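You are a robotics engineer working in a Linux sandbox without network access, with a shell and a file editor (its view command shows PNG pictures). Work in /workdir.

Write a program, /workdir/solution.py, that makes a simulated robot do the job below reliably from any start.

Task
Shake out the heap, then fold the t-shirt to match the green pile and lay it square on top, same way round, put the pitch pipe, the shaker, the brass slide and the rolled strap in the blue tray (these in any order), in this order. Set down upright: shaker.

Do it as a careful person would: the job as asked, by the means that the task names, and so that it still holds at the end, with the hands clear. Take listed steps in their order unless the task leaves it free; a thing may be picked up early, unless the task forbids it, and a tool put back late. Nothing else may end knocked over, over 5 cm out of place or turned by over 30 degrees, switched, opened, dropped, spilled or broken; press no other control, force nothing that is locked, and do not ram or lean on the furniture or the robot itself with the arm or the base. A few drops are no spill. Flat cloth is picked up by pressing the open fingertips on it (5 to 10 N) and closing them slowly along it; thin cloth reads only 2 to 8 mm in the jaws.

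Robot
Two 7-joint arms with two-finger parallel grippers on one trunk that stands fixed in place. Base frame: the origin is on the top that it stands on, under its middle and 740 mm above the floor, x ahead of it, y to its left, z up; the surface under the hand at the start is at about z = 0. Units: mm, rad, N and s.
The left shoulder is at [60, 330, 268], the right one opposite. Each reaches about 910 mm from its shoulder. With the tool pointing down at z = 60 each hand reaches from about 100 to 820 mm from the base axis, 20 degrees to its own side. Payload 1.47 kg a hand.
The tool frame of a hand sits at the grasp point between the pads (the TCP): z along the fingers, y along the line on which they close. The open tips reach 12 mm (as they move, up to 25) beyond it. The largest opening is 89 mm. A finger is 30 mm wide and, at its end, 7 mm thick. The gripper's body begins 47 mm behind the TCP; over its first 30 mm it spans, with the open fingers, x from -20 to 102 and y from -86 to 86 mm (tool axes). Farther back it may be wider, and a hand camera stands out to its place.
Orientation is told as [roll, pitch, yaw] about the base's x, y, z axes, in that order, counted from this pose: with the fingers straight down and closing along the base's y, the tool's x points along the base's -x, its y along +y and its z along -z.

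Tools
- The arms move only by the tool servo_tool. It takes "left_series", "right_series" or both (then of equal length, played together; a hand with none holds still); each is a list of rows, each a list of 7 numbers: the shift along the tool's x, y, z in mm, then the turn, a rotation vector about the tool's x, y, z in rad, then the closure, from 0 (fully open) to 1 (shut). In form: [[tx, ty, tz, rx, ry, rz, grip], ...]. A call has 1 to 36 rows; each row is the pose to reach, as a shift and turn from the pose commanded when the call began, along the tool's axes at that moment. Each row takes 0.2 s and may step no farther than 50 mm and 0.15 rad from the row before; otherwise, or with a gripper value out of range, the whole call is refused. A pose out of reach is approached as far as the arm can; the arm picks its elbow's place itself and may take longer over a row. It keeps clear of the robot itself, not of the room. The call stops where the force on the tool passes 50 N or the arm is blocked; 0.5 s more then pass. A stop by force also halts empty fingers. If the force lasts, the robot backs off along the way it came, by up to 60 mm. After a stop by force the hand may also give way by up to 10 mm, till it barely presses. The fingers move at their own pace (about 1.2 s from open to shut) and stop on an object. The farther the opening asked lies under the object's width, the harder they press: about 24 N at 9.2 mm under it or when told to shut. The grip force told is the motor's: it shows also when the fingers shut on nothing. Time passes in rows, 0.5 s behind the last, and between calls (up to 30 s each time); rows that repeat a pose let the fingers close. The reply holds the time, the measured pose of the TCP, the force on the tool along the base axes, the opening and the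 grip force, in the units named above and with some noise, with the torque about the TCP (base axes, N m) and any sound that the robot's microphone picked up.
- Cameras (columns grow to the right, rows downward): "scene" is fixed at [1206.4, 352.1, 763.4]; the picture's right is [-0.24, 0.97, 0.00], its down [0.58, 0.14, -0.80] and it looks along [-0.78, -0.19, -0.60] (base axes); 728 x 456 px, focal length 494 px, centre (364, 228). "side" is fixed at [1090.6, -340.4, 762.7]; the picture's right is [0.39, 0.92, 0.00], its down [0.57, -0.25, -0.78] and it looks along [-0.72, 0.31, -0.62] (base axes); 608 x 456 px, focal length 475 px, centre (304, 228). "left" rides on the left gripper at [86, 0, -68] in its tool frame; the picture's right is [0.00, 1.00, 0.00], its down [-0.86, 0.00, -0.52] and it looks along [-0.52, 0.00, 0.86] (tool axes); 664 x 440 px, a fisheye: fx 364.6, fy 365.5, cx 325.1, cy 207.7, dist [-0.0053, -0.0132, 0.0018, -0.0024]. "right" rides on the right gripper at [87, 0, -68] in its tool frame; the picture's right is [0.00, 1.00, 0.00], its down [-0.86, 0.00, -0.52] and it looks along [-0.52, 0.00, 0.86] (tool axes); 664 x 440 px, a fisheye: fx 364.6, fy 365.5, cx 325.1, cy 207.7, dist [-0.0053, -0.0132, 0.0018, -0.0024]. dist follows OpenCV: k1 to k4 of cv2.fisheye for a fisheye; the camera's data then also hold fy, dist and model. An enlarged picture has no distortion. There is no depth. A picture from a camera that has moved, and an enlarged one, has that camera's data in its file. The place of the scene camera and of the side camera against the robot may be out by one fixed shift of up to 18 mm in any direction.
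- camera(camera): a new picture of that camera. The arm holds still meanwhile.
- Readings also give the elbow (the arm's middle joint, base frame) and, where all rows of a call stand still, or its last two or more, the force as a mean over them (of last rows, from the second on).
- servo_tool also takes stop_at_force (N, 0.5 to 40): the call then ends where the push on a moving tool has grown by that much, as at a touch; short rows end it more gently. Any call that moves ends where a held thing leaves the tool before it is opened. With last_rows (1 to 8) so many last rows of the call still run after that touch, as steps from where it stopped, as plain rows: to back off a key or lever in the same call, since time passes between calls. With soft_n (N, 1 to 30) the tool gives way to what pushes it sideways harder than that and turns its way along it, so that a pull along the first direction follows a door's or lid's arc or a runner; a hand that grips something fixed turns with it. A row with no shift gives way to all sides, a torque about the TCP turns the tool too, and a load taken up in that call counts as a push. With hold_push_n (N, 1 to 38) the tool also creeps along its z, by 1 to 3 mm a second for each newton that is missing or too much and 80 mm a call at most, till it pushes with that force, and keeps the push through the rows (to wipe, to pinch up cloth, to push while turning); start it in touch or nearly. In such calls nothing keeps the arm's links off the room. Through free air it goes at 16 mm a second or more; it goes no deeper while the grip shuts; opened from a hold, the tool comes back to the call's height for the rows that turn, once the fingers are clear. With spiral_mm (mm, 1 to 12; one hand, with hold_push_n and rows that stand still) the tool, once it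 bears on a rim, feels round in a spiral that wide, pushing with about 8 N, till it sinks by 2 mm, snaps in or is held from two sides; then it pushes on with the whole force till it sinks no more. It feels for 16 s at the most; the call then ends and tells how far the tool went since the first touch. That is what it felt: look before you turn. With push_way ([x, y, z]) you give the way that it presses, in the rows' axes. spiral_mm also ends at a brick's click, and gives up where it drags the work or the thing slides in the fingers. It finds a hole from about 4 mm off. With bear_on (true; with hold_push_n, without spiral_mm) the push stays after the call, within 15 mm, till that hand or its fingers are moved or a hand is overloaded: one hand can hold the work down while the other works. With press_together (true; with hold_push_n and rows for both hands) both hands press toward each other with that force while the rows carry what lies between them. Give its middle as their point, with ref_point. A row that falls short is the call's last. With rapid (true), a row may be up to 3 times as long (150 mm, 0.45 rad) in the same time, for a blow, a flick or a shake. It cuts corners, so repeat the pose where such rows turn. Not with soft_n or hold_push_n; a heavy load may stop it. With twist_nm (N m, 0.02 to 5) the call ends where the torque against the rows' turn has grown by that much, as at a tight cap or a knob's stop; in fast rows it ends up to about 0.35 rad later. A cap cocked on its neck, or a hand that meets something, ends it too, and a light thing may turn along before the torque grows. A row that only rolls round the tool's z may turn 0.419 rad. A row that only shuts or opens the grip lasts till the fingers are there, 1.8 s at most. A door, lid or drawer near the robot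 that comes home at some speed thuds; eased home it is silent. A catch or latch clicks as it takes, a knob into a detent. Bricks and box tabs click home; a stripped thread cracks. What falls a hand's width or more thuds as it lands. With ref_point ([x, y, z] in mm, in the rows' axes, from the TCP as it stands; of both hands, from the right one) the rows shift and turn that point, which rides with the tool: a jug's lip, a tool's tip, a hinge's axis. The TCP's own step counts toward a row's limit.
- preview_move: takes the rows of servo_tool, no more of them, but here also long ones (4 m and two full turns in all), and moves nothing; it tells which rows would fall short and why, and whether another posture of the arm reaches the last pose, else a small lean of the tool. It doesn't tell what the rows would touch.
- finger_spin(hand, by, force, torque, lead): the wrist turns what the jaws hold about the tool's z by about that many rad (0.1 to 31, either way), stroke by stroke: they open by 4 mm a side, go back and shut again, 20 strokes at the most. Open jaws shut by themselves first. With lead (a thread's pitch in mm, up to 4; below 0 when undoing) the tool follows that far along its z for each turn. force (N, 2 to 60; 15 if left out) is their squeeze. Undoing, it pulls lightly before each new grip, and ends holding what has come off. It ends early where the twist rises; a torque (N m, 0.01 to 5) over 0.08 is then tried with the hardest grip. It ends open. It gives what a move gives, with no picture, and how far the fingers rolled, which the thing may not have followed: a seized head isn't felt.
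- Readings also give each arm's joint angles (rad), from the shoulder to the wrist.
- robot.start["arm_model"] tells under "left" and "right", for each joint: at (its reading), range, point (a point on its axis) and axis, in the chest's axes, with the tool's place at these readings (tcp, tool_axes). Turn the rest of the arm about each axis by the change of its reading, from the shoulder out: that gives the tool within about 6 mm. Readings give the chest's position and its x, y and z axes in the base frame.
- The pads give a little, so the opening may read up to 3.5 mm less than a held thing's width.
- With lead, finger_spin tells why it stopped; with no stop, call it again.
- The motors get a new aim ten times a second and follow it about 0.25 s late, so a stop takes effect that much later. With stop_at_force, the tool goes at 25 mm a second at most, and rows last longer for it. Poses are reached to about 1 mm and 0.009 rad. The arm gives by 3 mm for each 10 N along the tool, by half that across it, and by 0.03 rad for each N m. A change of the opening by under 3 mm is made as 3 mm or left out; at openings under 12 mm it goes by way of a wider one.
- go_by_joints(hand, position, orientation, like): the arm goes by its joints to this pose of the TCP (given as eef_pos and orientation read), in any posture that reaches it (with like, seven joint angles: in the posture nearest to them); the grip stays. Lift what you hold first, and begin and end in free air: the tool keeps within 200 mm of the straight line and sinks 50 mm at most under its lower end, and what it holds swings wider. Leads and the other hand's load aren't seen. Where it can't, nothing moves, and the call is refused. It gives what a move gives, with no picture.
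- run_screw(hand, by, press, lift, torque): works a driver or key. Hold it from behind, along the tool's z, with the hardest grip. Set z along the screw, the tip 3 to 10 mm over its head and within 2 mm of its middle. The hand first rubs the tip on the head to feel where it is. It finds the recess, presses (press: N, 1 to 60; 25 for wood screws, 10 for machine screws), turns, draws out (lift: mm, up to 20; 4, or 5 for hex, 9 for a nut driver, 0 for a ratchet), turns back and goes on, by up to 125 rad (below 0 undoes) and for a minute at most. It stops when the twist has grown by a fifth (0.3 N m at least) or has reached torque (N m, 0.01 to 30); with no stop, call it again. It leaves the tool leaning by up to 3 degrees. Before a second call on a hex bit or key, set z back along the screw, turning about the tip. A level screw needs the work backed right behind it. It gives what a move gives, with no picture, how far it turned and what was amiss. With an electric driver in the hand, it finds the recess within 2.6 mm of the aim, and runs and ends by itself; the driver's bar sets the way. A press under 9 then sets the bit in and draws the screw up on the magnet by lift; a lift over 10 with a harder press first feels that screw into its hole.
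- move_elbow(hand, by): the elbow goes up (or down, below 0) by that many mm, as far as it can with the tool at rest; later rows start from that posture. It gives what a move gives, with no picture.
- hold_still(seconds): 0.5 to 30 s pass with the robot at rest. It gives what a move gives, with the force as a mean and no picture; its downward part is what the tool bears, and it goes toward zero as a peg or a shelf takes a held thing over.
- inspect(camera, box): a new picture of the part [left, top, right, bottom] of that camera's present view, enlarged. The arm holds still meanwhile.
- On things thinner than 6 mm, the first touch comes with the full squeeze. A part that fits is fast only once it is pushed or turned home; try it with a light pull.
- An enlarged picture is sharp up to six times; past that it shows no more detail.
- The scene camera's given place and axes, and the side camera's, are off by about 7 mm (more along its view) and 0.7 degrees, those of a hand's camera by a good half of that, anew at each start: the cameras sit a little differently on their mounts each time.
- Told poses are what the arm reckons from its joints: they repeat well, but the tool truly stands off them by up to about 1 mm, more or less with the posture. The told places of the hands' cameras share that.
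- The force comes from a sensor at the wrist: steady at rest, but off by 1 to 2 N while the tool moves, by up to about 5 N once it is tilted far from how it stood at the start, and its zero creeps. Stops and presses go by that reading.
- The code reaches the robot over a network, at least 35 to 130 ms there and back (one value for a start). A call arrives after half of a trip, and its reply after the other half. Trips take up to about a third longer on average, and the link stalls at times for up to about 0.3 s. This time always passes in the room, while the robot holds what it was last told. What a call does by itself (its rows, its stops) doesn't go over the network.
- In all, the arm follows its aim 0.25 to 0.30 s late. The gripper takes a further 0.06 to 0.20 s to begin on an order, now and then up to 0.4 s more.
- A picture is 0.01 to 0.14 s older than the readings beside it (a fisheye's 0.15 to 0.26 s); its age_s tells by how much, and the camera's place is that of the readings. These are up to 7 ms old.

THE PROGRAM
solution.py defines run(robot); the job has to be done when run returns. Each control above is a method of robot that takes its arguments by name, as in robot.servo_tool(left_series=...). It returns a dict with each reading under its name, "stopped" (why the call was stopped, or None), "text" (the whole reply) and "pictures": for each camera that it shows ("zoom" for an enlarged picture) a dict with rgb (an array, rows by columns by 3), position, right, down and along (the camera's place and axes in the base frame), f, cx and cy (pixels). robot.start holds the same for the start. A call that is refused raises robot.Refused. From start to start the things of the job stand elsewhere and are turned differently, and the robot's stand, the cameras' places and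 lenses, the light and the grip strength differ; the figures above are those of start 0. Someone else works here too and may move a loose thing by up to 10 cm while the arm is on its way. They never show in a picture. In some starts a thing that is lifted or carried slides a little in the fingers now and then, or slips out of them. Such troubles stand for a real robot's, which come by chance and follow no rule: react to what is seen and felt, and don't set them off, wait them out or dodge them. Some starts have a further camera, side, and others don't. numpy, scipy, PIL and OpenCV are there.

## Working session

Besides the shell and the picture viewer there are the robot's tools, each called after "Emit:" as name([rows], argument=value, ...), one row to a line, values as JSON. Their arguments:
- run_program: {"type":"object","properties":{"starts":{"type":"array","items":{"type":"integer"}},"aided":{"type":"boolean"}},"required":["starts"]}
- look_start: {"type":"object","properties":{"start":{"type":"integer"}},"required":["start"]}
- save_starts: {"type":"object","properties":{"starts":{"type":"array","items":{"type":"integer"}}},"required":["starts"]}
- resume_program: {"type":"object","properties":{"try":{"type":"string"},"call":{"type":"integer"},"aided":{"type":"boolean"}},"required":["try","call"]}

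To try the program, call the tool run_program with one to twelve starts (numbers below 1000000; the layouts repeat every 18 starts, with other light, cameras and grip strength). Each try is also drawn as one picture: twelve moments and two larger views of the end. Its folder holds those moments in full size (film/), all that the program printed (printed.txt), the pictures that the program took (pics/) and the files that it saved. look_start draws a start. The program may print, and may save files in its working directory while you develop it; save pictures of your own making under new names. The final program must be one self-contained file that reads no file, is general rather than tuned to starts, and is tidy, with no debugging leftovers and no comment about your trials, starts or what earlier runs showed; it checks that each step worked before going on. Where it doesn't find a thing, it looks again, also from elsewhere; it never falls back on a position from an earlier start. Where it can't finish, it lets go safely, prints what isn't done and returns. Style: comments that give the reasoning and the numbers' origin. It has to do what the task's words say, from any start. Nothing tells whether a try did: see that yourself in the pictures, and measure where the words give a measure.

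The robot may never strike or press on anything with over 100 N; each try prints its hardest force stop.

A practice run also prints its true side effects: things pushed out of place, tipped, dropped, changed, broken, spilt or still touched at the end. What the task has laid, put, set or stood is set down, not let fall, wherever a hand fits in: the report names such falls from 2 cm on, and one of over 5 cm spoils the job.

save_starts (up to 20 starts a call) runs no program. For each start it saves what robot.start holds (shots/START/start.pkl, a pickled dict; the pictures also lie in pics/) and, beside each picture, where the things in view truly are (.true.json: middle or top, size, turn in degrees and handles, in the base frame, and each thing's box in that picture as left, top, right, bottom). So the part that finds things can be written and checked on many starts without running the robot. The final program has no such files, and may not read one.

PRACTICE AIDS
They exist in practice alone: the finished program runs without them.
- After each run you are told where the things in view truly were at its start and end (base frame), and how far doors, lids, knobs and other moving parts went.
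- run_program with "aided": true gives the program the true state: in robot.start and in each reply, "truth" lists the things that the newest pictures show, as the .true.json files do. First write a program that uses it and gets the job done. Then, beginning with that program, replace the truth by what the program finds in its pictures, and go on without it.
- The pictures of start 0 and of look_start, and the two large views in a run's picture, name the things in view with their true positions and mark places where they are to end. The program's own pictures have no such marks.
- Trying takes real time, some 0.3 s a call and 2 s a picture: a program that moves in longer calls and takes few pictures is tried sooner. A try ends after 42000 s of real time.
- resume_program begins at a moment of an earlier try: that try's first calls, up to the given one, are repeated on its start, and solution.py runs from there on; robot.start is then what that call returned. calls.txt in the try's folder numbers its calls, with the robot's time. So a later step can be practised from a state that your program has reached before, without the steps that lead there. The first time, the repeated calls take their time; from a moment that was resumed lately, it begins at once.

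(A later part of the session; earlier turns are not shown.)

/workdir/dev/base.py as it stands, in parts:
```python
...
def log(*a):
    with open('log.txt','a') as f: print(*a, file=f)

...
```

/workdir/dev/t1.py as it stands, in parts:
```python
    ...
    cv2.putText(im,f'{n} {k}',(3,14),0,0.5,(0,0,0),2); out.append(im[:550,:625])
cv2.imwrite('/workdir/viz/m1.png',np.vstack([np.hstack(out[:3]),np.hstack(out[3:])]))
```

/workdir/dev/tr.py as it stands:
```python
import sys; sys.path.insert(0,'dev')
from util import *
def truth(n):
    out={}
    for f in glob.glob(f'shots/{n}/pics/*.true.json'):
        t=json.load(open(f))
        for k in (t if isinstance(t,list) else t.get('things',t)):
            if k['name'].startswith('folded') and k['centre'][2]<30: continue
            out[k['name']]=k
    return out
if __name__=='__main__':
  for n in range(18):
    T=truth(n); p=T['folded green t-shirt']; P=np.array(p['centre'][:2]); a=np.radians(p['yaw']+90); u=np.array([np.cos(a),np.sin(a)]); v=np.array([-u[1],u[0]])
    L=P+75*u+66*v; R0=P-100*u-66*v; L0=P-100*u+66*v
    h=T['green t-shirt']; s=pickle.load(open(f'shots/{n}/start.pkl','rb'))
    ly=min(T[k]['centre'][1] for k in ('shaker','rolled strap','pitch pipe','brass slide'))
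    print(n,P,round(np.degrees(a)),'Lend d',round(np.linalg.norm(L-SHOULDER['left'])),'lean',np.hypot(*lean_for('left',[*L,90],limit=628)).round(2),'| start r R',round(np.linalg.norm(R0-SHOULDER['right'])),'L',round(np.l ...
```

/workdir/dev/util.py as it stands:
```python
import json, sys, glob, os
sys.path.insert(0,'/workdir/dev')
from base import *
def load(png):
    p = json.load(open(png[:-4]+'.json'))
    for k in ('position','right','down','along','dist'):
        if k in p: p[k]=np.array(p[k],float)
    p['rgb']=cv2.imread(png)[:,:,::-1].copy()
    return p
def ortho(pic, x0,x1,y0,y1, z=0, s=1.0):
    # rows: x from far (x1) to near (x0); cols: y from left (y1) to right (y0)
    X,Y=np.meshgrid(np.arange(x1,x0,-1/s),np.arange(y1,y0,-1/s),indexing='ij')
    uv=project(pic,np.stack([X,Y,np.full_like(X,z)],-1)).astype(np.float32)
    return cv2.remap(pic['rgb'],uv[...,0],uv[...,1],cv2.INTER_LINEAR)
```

```bash
cd /workdir; python3 - <<'E'
import pickle,numpy as np
s=pickle.load(open('shots/0/start.pkl','rb'))
print(s.keys())
for h in ('left','right'):
    m=s['arm_model'][h]; print(h, m.keys() if hasattr(m,'keys') else type(m))
    for k,v in m.items(): print(' ',k,v)
E
grep -h "t=" runs/010_start2/log.txt | sed -n '1,200p' | cut -c1-200 | awk '{print}' | sed -n '5,70p'
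```

```text
dict_keys(['stopped', 'text', 't', 'left_eef_pos', 'left_orientation', 'left_force', 'left_ft_torque', 'left_width', 'left_gripper_force', 'left_joint angles', 'left_elbow', 'right_eef_pos', 'right_orientation', 'right_force', 'right_ft_torque', 'right_width', 'right_gripper_force', 'right_joint angles', 'right_elbow', 'chest position', 'chest axes', 'pictures', 'arm_model'])
left dict_keys(['at', 'range', 'point', 'axis', 'slides', 'tcp', 'tool_axes'])
  at [-1.51617, -0.26372, -0.02932, 1.97938, -0.0075, 1.42593, 1.59855]
  range [[-3.05433, 3.05433], [-2.02458, 2.05949], [-3.05433, 3.05433], [-0.05236, 3.15905], [-3.05433, 3.05433], [-1.65806, 3.10669], [-3.05433, 3.05433]]
  point [[60.0, 330.0, 0.0], [60.0, 330.0, 0.0], [55.8, 253.7, 282.9], [57.1, 304.4, 296.6], [66.0, 654.4, 323.8], [66.0, 654.4, 323.8], [68.1, 730.3, 226.8]]
  axis [[0.0, 0.0, -1.0], [-0.9985, 0.0545, 0.0], [0.0142, 0.2603, -0.9654], [-0.9996, 0.0262, -0.0077], [-0.027, -0.9891, 0.1445], [-0.9996, 0.0273, -0.0002], [-0.0002, 0.0002, 1.0]]
  slides [False, False, False, False, False, False, False]
  tcp [68.1, 730.3, 77.0]
  tool_axes [[-1.0, -0.0005, -0.0002], [-0.0005, 1.0, -0.0002], [0.0002, -0.0002, -1.0]]
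right dict_keys(['at', 'range', 'point', 'axis', 'slides', 'tcp', 'tool_axes'])
  at [0.46373, 0.29095, 0.26581, 1.51599, -0.07679, 1.34355, -2.40402]
  range [[-3.05433, 3.05433], [-2.02458, 2.05949], [-3.05433, 3.05433], [-0.05236, 3.15905], [-3.05433, 3.05433], [-1.65806, 3.10669], [-3.05433, 3.05433]]
  point [[60.0, -330.0, 0.0], [60.0, -330.0, 0.0], [135.2, -292.4, 280.7], [172.4, -258.4, 266.2], [436.5, -27.0, 264.9], [436.5, -27.0, 264.9], [492.9, 24.2, 168.0]]
  axis [[0.0, 0.0, 1.0], [-0.4474, 0.8944, 0.0], [0.2565, 0.1283, 0.958], [-0.6568, 0.7503, 0.0754], [0.7221, 0.6546, -0.2238], [-0.6715, 0.741, 0.0006], [0.0007, 0.0015, -1.0]]
  slides [False, False, False, False, False, False, False]
  tcp [493.0, 24.4, 18.2]
  tool_axes [[-1.0, 0.0014, -0.0007], [0.0014, 1.0, 0.0015], [0.0007, 0.0015, -1.0]]
  t=11.5 dt=1.5 wall=58 n=4  l:[499.3, -335.2, 30.5] e=2 F[2.3, 0.2, 1.0] w=25.6 r:[606.6, -519.5, 27.3] e=3 F[-1.3, -0.1, 5.6] w=26.0
  t=17.3 dt=5.8 wall=493 n=16  l:[520.5, 83.3, 429.6] e=1 F[0.5, -0.6, -0.5] w=2.1 r:[519.4, -317.8, 429.2] e=1 F[0.0, 0.5, -0.2] w=2.1
  t=19.0 dt=1.7 wall=121 n=15 {'stop_at_force': 2.5} l:[520.4, 99.6, 431.0] e=58 F[0.6, -1.4, -0.3] w=2.1 r:[519.7, -334.5, 429.0] e=58 F[-0.3, 1.4, -0.3] w=2.1 stopped in row 6 (right hand): the forc
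  t=20.8 dt=1.8 wall=111 n=5 {'rapid': True} l:[519.7, 96.1, 429.0] e=1 F[0.3, -0.8, -0.4] w=2.1 r:[519.7, -330.5, 430.6] e=1 F[0.1, 1.1, -0.2] w=2.1
  t=24.7 dt=3.9 wall=245 n=15  l:[307.3, 69.4, 48.0] e=2 F[0.4, -0.1, 0.2] w=2.1 r:[309.3, -302.2, 48.1] e=0 F[0.0, 0.2, 0.1] w=2.1
  t=27.3 dt=2.6 wall=99 n=3  l:[308.1, 69.2, 117.6] e=2 F[0.6, -0.1, 0.0] w=38.0 r:[309.7, -302.3, 118.9] e=1 F[0.0, 0.1, 0.0] w=38.0
  t=29.5 dt=2.2 wall=11 n=8 {'rapid': True} r:[393.4, -117.1, 541.2] e=1 F[-0.2, -0.4, 0.0] w=88.7 l:[327.8, 580.0, 381.9] e=3 F[0.5, 0.0, 0.2] w=88.7
  t=32.8 dt=3.3 wall=13 n=8 {'rapid': True} l:[576.7, 51.3, 122.7] e=4 F[0.3, 0.1, 0.0] w=26.0 r:[597.8, -218.9, 126.3] e=2 F[-0.1, 0.0, 0.0] w=25.6
  t=34.3 dt=1.5 wall=36 n=4  l:[578.1, 50.8, 27.1] e=3 F[-0.6, 0.8, 6.4] w=26.0 r:[598.1, -218.6, 27.4] e=3 F[-0.2, -0.3, 2.2] w=25.6
  t=35.1 dt=0.8 wall=46 n=1  r:[598.2, -218.7, 27.2] e=4 F[-0.5, -0.1, 3.9] w=25.6
  t=43.3 dt=8.2 wall=326 n=14  l:[299.9, 18.6, 483.8] e=2 F[0.3, -0.2, -0.5] w=3.2 r:[300.5, -253.6, 485.6] e=1 F[0.3, 0.3, -0.2] w=2.5
  t=45.8 dt=2.5 wall=86 n=5 {'rapid': True} l:[301.2, 18.9, 508.9] e=2 F[0.3, -0.1, -0.5] w=3.2 r:[300.3, -253.4, 510.6] e=1 F[0.1, 0.4, -0.1] w=2.5
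  t=47.9 dt=2.1 wall=85 n=3  l:[191.1, 18.4, 465.3] e=2 F[0.2, -0.6, -0.1] w=3.2 r:[190.7, -253.9, 464.9] e=1 F[0.1, 0.8, -0.2] w=2.5
  t=49.7 dt=1.8 wall=75 n=6 {'rapid': True} l:[627.3, 22.2, 35.0] e=4 F[0.4, -0.2, -0.2] w=3.2 r:[629.6, -253.2, 38.0] e=1 F[0.4, 0.3, -0.3] w=2.5
  t=51.5 dt=1.8 wall=50 n=3  l:[637.3, 22.0, 106.3] e=3 F[0.2, 0.3, -0.1] w=38.0 r:[639.5, -253.7, 109.1] e=1 F[0.0, 0.1, -0.2] w=38.4
  t=54.8 dt=3.3 wall=13 n=9 {'rapid': True} r:[373.9, -116.9, 541.4] e=0 F[-0.1, -0.4, 0.0] w=88.7 l:[328.2, 580.0, 382.4] e=3 F[0.4, 0.1, 0.2] w=88.3
  t=57.9 dt=3.1 wall=10 n=7 {'rapid': True} l:[327.8, 580.4, 382.4] e=3 F[0.4, 0.1, 0.3] w=88.3 r:[631.4, 27.6, 125.5] e=1 F[-0.1, 0.5, 0.1] w=25.6
  t=59.4 dt=1.5 wall=26 n=4  r:[631.8, 26.6, 27.1] e=2 F[-0.3, 0.0, 2.8] w=26.0
  t=63.6 dt=4.2 wall=189 n=6  r:[632.7, -71.3, 37.0] e=1 F[-0.1, 0.0, 0.4] w=3.2
  t=65.4 dt=1.8 wall=70 n=3  r:[632.1, -81.7, 106.2] e=1 F[0.1, 0.2, -0.5] w=38.0
  t=67.7 dt=2.3 wall=13 n=4 {'rapid': True} l:[328.2, 579.9, 382.2] e=3 F[0.2, 0.2, -0.2] w=88.3 r:[632.3, -262.7, 125.3] e=2 F[0.1, 0.4, -0.2] w=26.0
  t=69.1 dt=1.4 wall=28 n=4  r:[632.3, -262.1, 27.0] e=3 F[-0.2, 0.9, 3.6] w=26.0
  t=71.8 dt=2.7 wall=124 n=6  r:[630.5, -164.0, 36.6] e=1 F[-0.2, 0.0, 0.0] w=2.1
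  t=73.7 dt=1.9 wall=69 n=3  r:[630.0, -153.6, 106.4] e=1 F[-0.1, 0.1, -0.5] w=38.0
  t=75.7 dt=2.0 wall=17 n=7 {'rapid': True} r:[373.6, -117.6, 541.4] e=1 F[0.3, 0.1, -0.3] w=88.3 l:[328.2, 579.8, 382.1] e=3 F[0.2, 0.3, -0.1] w=88.3
  t=78.4 dt=2.7 wall=12 n=6 {'rapid': True} l:[328.2, 580.0, 382.2] e=3 F[0.3, 0.2, -0.1] w=88.3 r:[314.6, 62.4, 124.4] e=1 F[-0.3, 0.5, -0.1] w=26.0
  t=79.8 dt=1.4 wall=32 n=4  r:[315.2, 62.7, 27.4] e=3 F[-0.6, -0.6, 6.4] w=26.0
  t=88.1 dt=8.3 wall=529 n=10  r:[317.1, -112.9, 35.8] e=1 F[-0.5, 0.3, 0.3] w=3.2
  t=89.9 dt=1.8 wall=91 n=3  r:[317.4, -122.6, 106.0] e=1 F[0.0, 0.4, 0.0] w=38.0
  t=91.3 dt=1.4 wall=7 n=4 {'rapid': True} l:[328.4, 579.6, 382.1] e=3 F[0.3, -0.1, 0.1] w=88.3 r:[317.8, -287.1, 125.4] e=1 F[-0.2, 0.2, -0.5] w=25.6
  t=92.8 dt=1.5 wall=33 n=4  r:[317.9, -286.3, 27.8] e=3 F[-1.7, 1.4, 8.8] w=26.4
  t=96.5 dt=3.7 wall=205 n=6  r:[316.0, -151.3, 41.2] e=1 F[-0.2, 0.3, 0.1] w=3.2
  t=99.1 dt=2.6 wall=92 n=3  r:[315.4, -140.1, 111.7] e=1 F[0.0, 0.4, 0.0] w=38.0
  t=100.9 dt=1.8 wall=8 n=6 {'rapid': True} r:[374.0, -116.5, 541.4] e=1 F[-0.2, 0.0, -0.3] w=88.3 l:[327.5, 579.8, 382.1] e=3 F[0.1, 0.0, 0.0] w=88.3
  t=103.7 dt=2.8 wall=11 n=7 {'rapid': True} l:[327.6, 579.9, 382.1] e=3 F[0.2, -0.1, 0.1] w=88.3 r:[635.3, -23.4, 124.9] e=1 F[0.0, 0.1, -0.3] w=26.0
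  t=105.1 dt=1.4 wall=31 n=4  r:[636.5, -22.8, 30.0] e=6 F[-1.6, -0.1, 7.2] w=26.4
  t=108.3 dt=3.2 wall=174 n=6  r:[635.9, -71.3, 36.8] e=1 F[-0.1, 0.5, 0.4] w=3.2
  t=110.2 dt=1.9 wall=79 n=3  r:[636.0, -80.6, 107.4] e=2 F[0.1, 0.3, 0.0] w=38.4
  t=112.8 dt=2.6 wall=13 n=7 {'rapid': True} r:[373.2, -116.7, 541.5] e=1 F[0.0, -0.5, -0.1] w=88.7 l:[327.6, 579.6, 382.1] e=3 F[0.2, 0.0, -0.1] w=88.3
  t=115.6 dt=2.8 wall=13 n=9 {'rapid': True} l:[253.0, -51.4, 128.2] e=2 F[0.6, -0.4, -0.2] w=29.6 r:[256.6, -192.3, 128.2] e=1 F[0.4, 0.3, -0.4] w=30.0
  t=117.7 dt=2.1 wall=29 n=4  l:[253.6, -52.1, 30.3] e=2 F[0.3, 0.0, 4.7] w=30.0 r:[257.2, -191.5, 30.1] e=2 F[-0.2, 0.0, 3.1] w=30.4
  t=127.8 dt=10.1 wall=300 n=19  l:[641.0, -45.4, 41.9] e=4 F[1.3, -0.5, 1.1] w=2.9 r:[644.9, -186.9, 45.1] e=2 F[0.2, 0.6, 1.1] w=2.5
  t=129.7 dt=1.9 wall=62 n=3  l:[651.4, -45.3, 111.7] e=4 F[0.4, -0.4, -0.2] w=37.6 r:[654.2, -187.5, 114.9] e=1 F[0.0, 0.4, -0.1] w=37.6
  t=133.0 dt=3.3 wall=23 n=9 {'rapid': True} r:[464.1, -116.3, 446.4] e=1 F[-0.2, -0.1, -0.2] w=88.3 l:[327.2, 579.9, 383.0] e=4 F[0.2, -0.1, 0.2] w=88.7
  t=135.5 dt=2.5 wall=7 n=8 {'rapid': True} l:[327.2, 579.9, 383.0] e=4 F[0.2, 0.0, 0.1] w=88.7 r:[471.9, -131.9, 128.3] e=0 F[0.0, 0.3, -0.4] w=39.5
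  t=136.9 dt=1.4 wall=23 n=4  r:[472.2, -131.4, 29.2] e=1 F[-0.5, -0.3, 1.9] w=39.5
  t=137.8 dt=0.9 wall=27 n=1  r:[472.5, -131.3, 28.7] e=2 F[-0.5, -0.2, 3.3] w=39.5
  t=145.5 dt=7.7 wall=266 n=11  r:[620.6, -115.1, 330.2] e=1 F[-0.2, 0.2, -0.7] w=6.8
  t=150.2 dt=4.7 wall=137 n=19  r:[213.2, -477.5, 86.5] e=1 F[0.9, 0.4, 0.0] w=6.8
  t=152.1 dt=1.9 wall=43 n=3  r:[201.0, -477.8, 157.0] e=1 F[0.2, 0.3, 0.1] w=50.4
  t=154.3 dt=2.2 wall=6 n=8 {'rapid': True} r:[258.7, -473.9, 376.6] e=1 F[-0.2, -0.2, -0.1] w=88.7 l:[327.5, 579.7, 382.8] e=4 F[0.3, 0.1, 0.1] w=88.7
```

```bash
cd /workdir; cat > /tmp/v.py <<'E'
import sys; sys.path.insert(0,'dev')
from util import *
ims=[]
for f in sorted(glob.glob('runs/010_start*/pics/002_left.png')):
    p=load(f); n=int(f.split('start')[1].split('/')[0])
    from tr import truth
    y=truth(n)['lesson box']['top'][1]
    im=ortho(p,90,560,y-190,y+170,20,1.0)[:,:,::-1].copy(); cv2.putText(im,str(n),(3,16),0,.6,(255,255,255),2); ims.append(im)
cv2.imwrite('viz/m1.png',np.vstack([np.hstack(ims[k:k+4]) for k in (0,4,8)]))
E
python3 /tmp/v.py; ls runs/009_start1/pics runs/009_start16/pics | grep png; python3 -c "
import cv2,numpy as np,glob
a=[cv2.resize(cv2.imread(f),(664,600)) if 'zoom' in f else cv2.copyMakeBorder(cv2.imread(f),80,80,0,0,0) for n in (1,16) for f in sorted(glob.glob(f'runs/009_start{n}/pics/*.png'))[-2:]]
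cv2.imwrite('viz/m2.png',np.vstack([np.hstack(a[:2]),np.hstack(a[2:])]))"
```

```text
000_left.png
000_right.png
000_scene.png
000_side.png
134_left.png
135_zoom.png
000_left.png
000_right.png
000_scene.png
000_side.png
133_left.png
134_zoom.png
```

View /workdir/viz/m1.png

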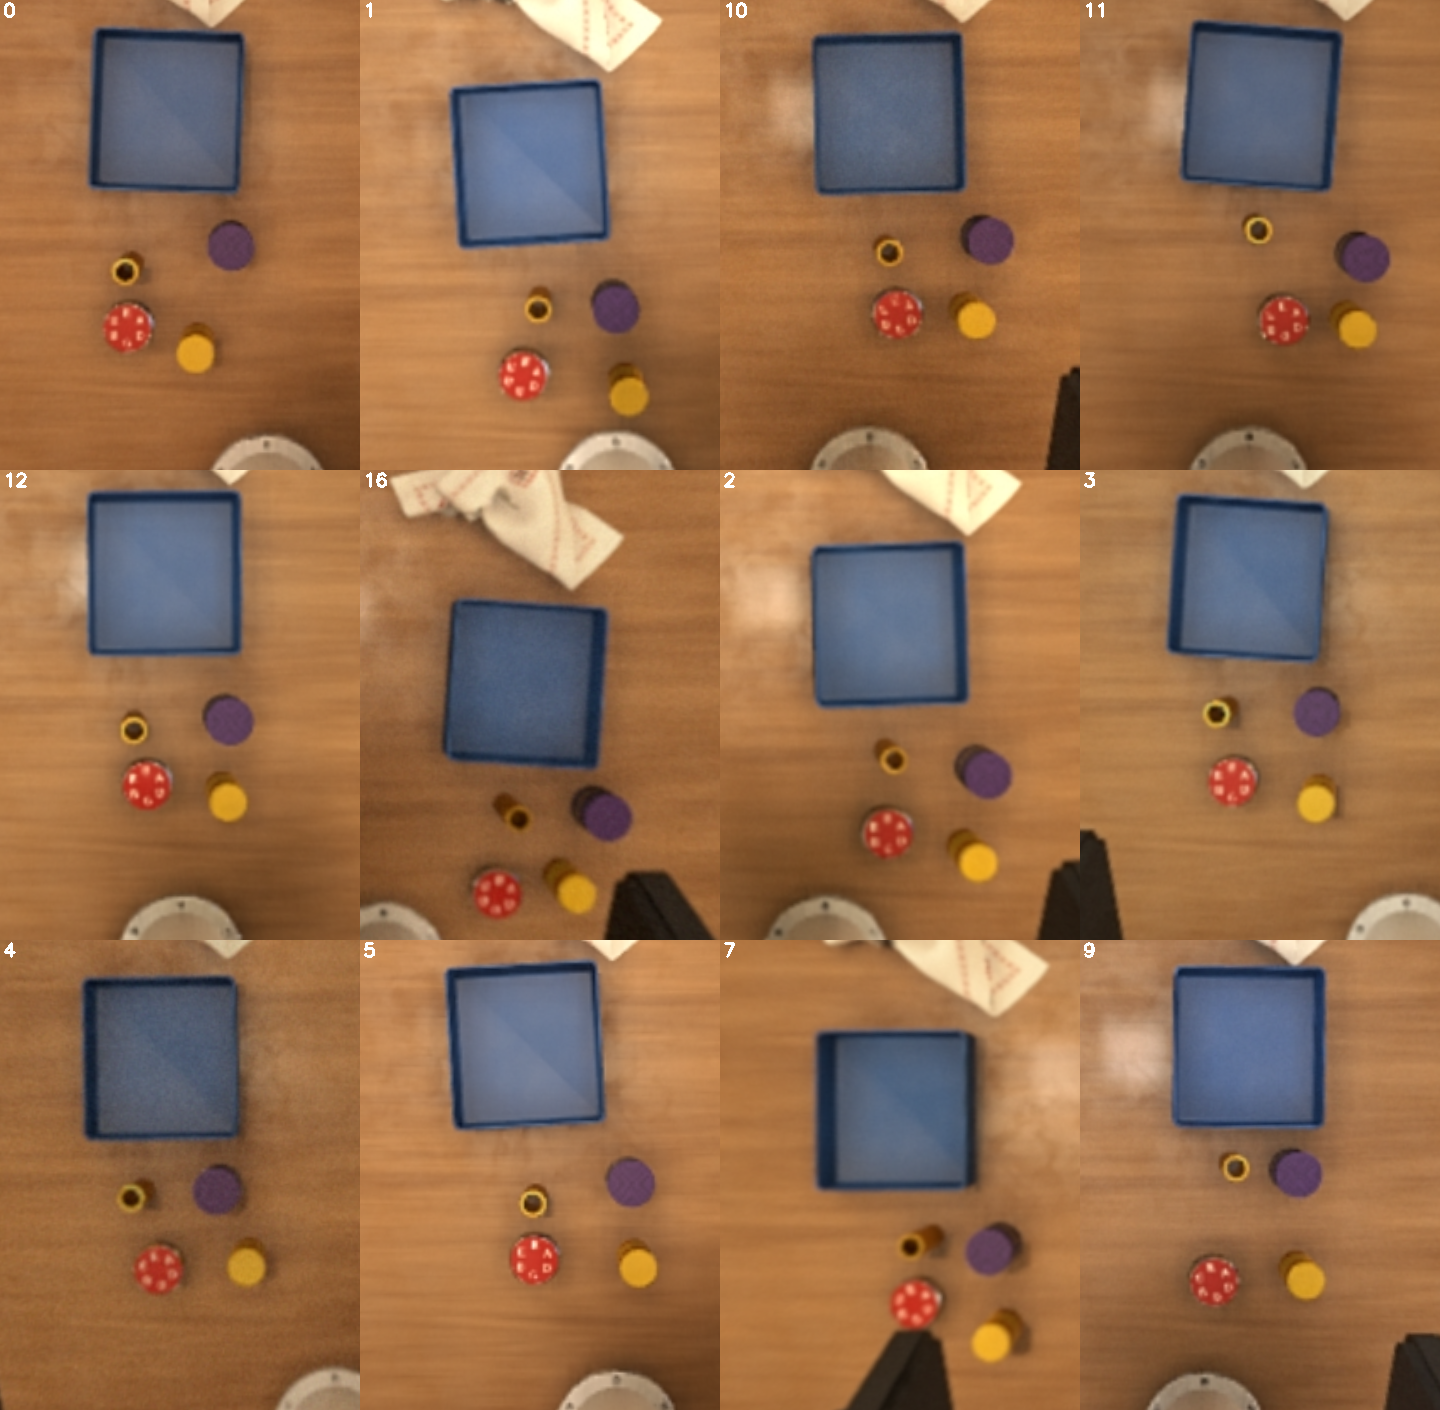

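View /workdir/viz/m2.png

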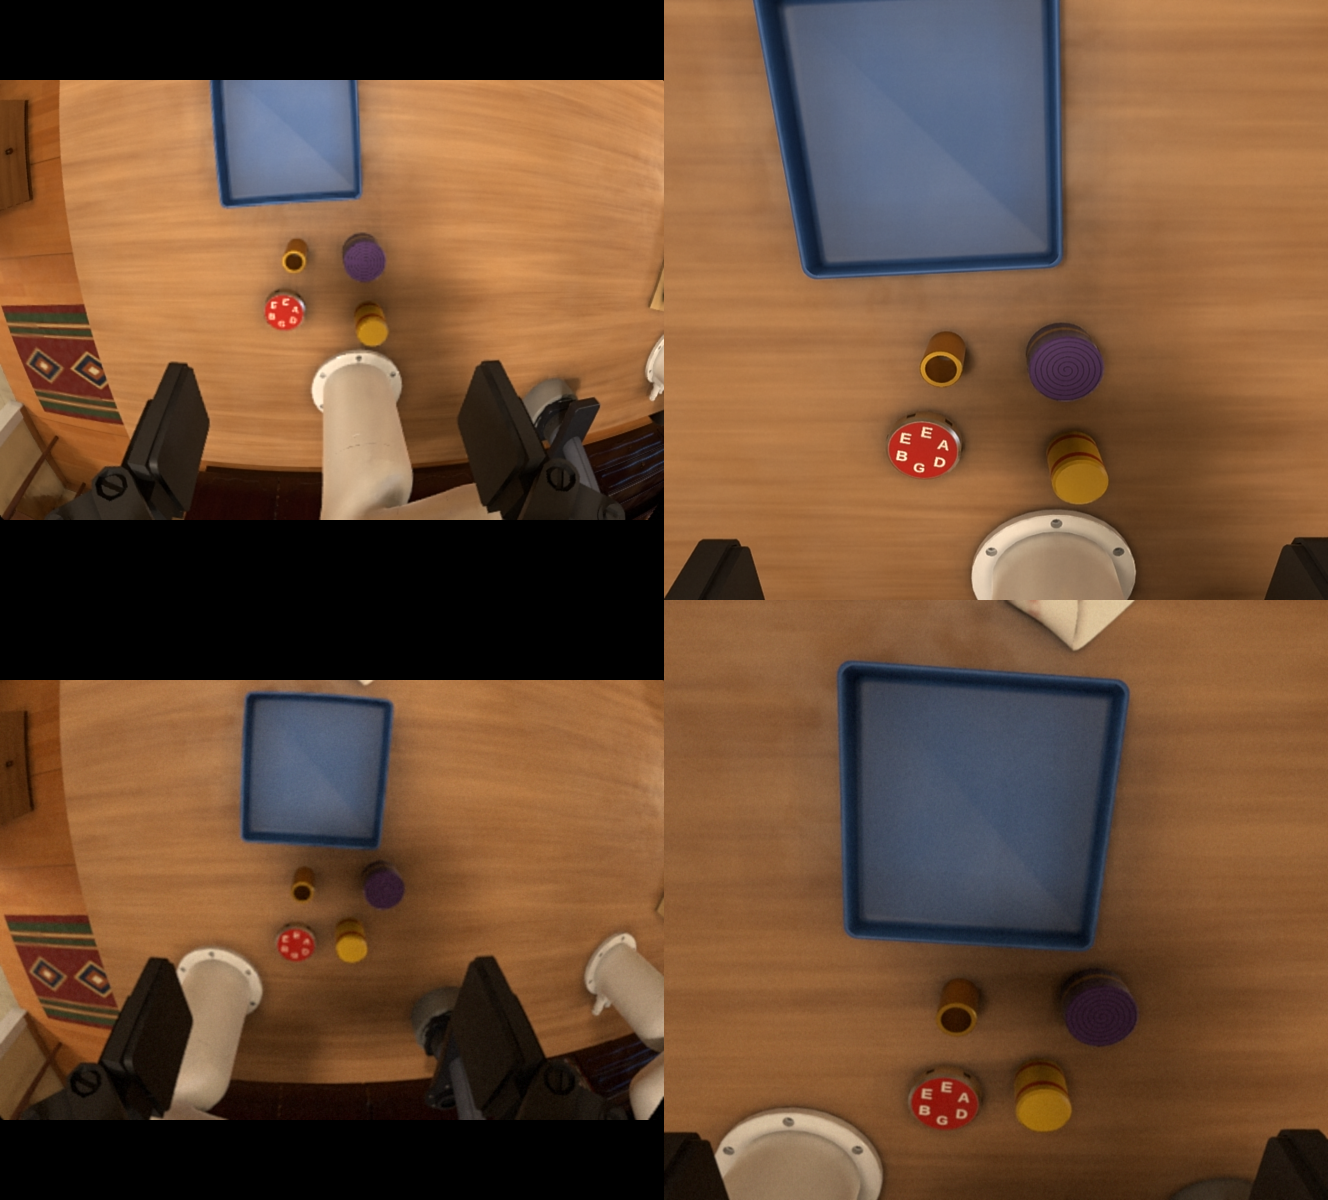

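```bash
cd /workdir; grep -h -A3 "^packet" runs/010_start{1,4,7,3,9}/log.txt | grep -v packet | tail -0; for n in 1 4 7 3 9; do grep -A6 "^packet" runs/010_start$n/log.txt | grep " w=" | tail -2| cut -c1-150; echo; done; cat > /tmp/v.py <<'E'
import sys; sys.path.insert(0,'dev')
from tr import *
rows=[]
for f in ['runs/009_start1/pics/134_left.png','runs/009_start16/pics/133_left.png','runs/010_start4/pics/002_left.png','runs/010_start3/pics/002_left.png']:
    p=load(f); n=int(f.split('start')[1].split('/')[0]); y=truth(n)['lesson box']['top'][1]
    p['rgb']=cv2.GaussianBlur(p['rgb'],(0,0),.7)
    im=ortho(p,90,420,y-190,y+120,20,1.0).astype(float)+2
    t=np.median(im.reshape(-1,3),0); N=im/t; print(t)
    def show(a,lo,hi): return cv2.applyColorMap(np.uint8(np.clip((a-lo)/(hi-lo),0,1)*255),cv2.COLORMAP_JET)
    rows.append(np.hstack([np.uint8(im[:,:,::-1]-2),show(np.log(N[...,0]/N[...,1]),-1,1),show(np.log(N[...,2]/N[...,1]),-1,1),show(np.log(N[...,1]),-2,1),show(np.log(N[...,2]),-2,1)]))
cv2.imwrite('viz/m1.png',np.vstack(rows))
E
python3 /tmp/v.py
```

```text
  t=140.8 dt=3.7 wall=111 n=11  r:[423.2, 45.9, 330.2] e=1 F[0.0, -0.3, -0.5] w=2.7
  t=145.1 dt=4.3 wall=108 n=17  r:[341.3, -327.9, 86.8] e=1 F[-0.1, -0.2, 0.0] w=2.7

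  t=139.3 dt=4.5 wall=124 n=11  r:[454.4, 181.1, 328.8] e=2 F[0.3, -0.1, -0.8] w=2.1
  t=144.1 dt=4.8 wall=128 n=18  r:[398.4, -220.1, 86.3] e=1 F[-0.1, 0.0, 0.3] w=2.1

  t=141.3 dt=3.7 wall=86 n=11  r:[445.6, 254.7, 327.8] e=3 F[0.2, -0.2, -1.1] w=5.5
  t=145.6 dt=4.3 wall=96 n=17  r:[319.9, -95.6, 87.3] e=3 F[-0.3, 0.1, 0.4] w=5.5

  t=145.0 dt=6.8 wall=239 n=3  r:[633.0, 39.7, 75.6] e=4 F[0.0, 0.4, -0.6] w=6.9
  t=149.7 dt=4.7 wall=128 n=20  r:[367.3, -288.2, 90.5] e=1 F[-0.2, 1.4, 0.0] w=7.3

  t=138.1 dt=0.8 wall=27 n=1  r:[582.4, -126.8, 31.4] e=2 F[-0.4, -0.1, 3.0] w=56.0
  t=141.9 dt=3.8 wall=160 n=8  r:[581.0, -27.1, 278.1] e=3 F[0.0, -0.4, -1.8] w=9.2

[176. 129.  83.]
[118.  87.  59.]
[146.  96.  57.]
[164. 116.  73.]
```

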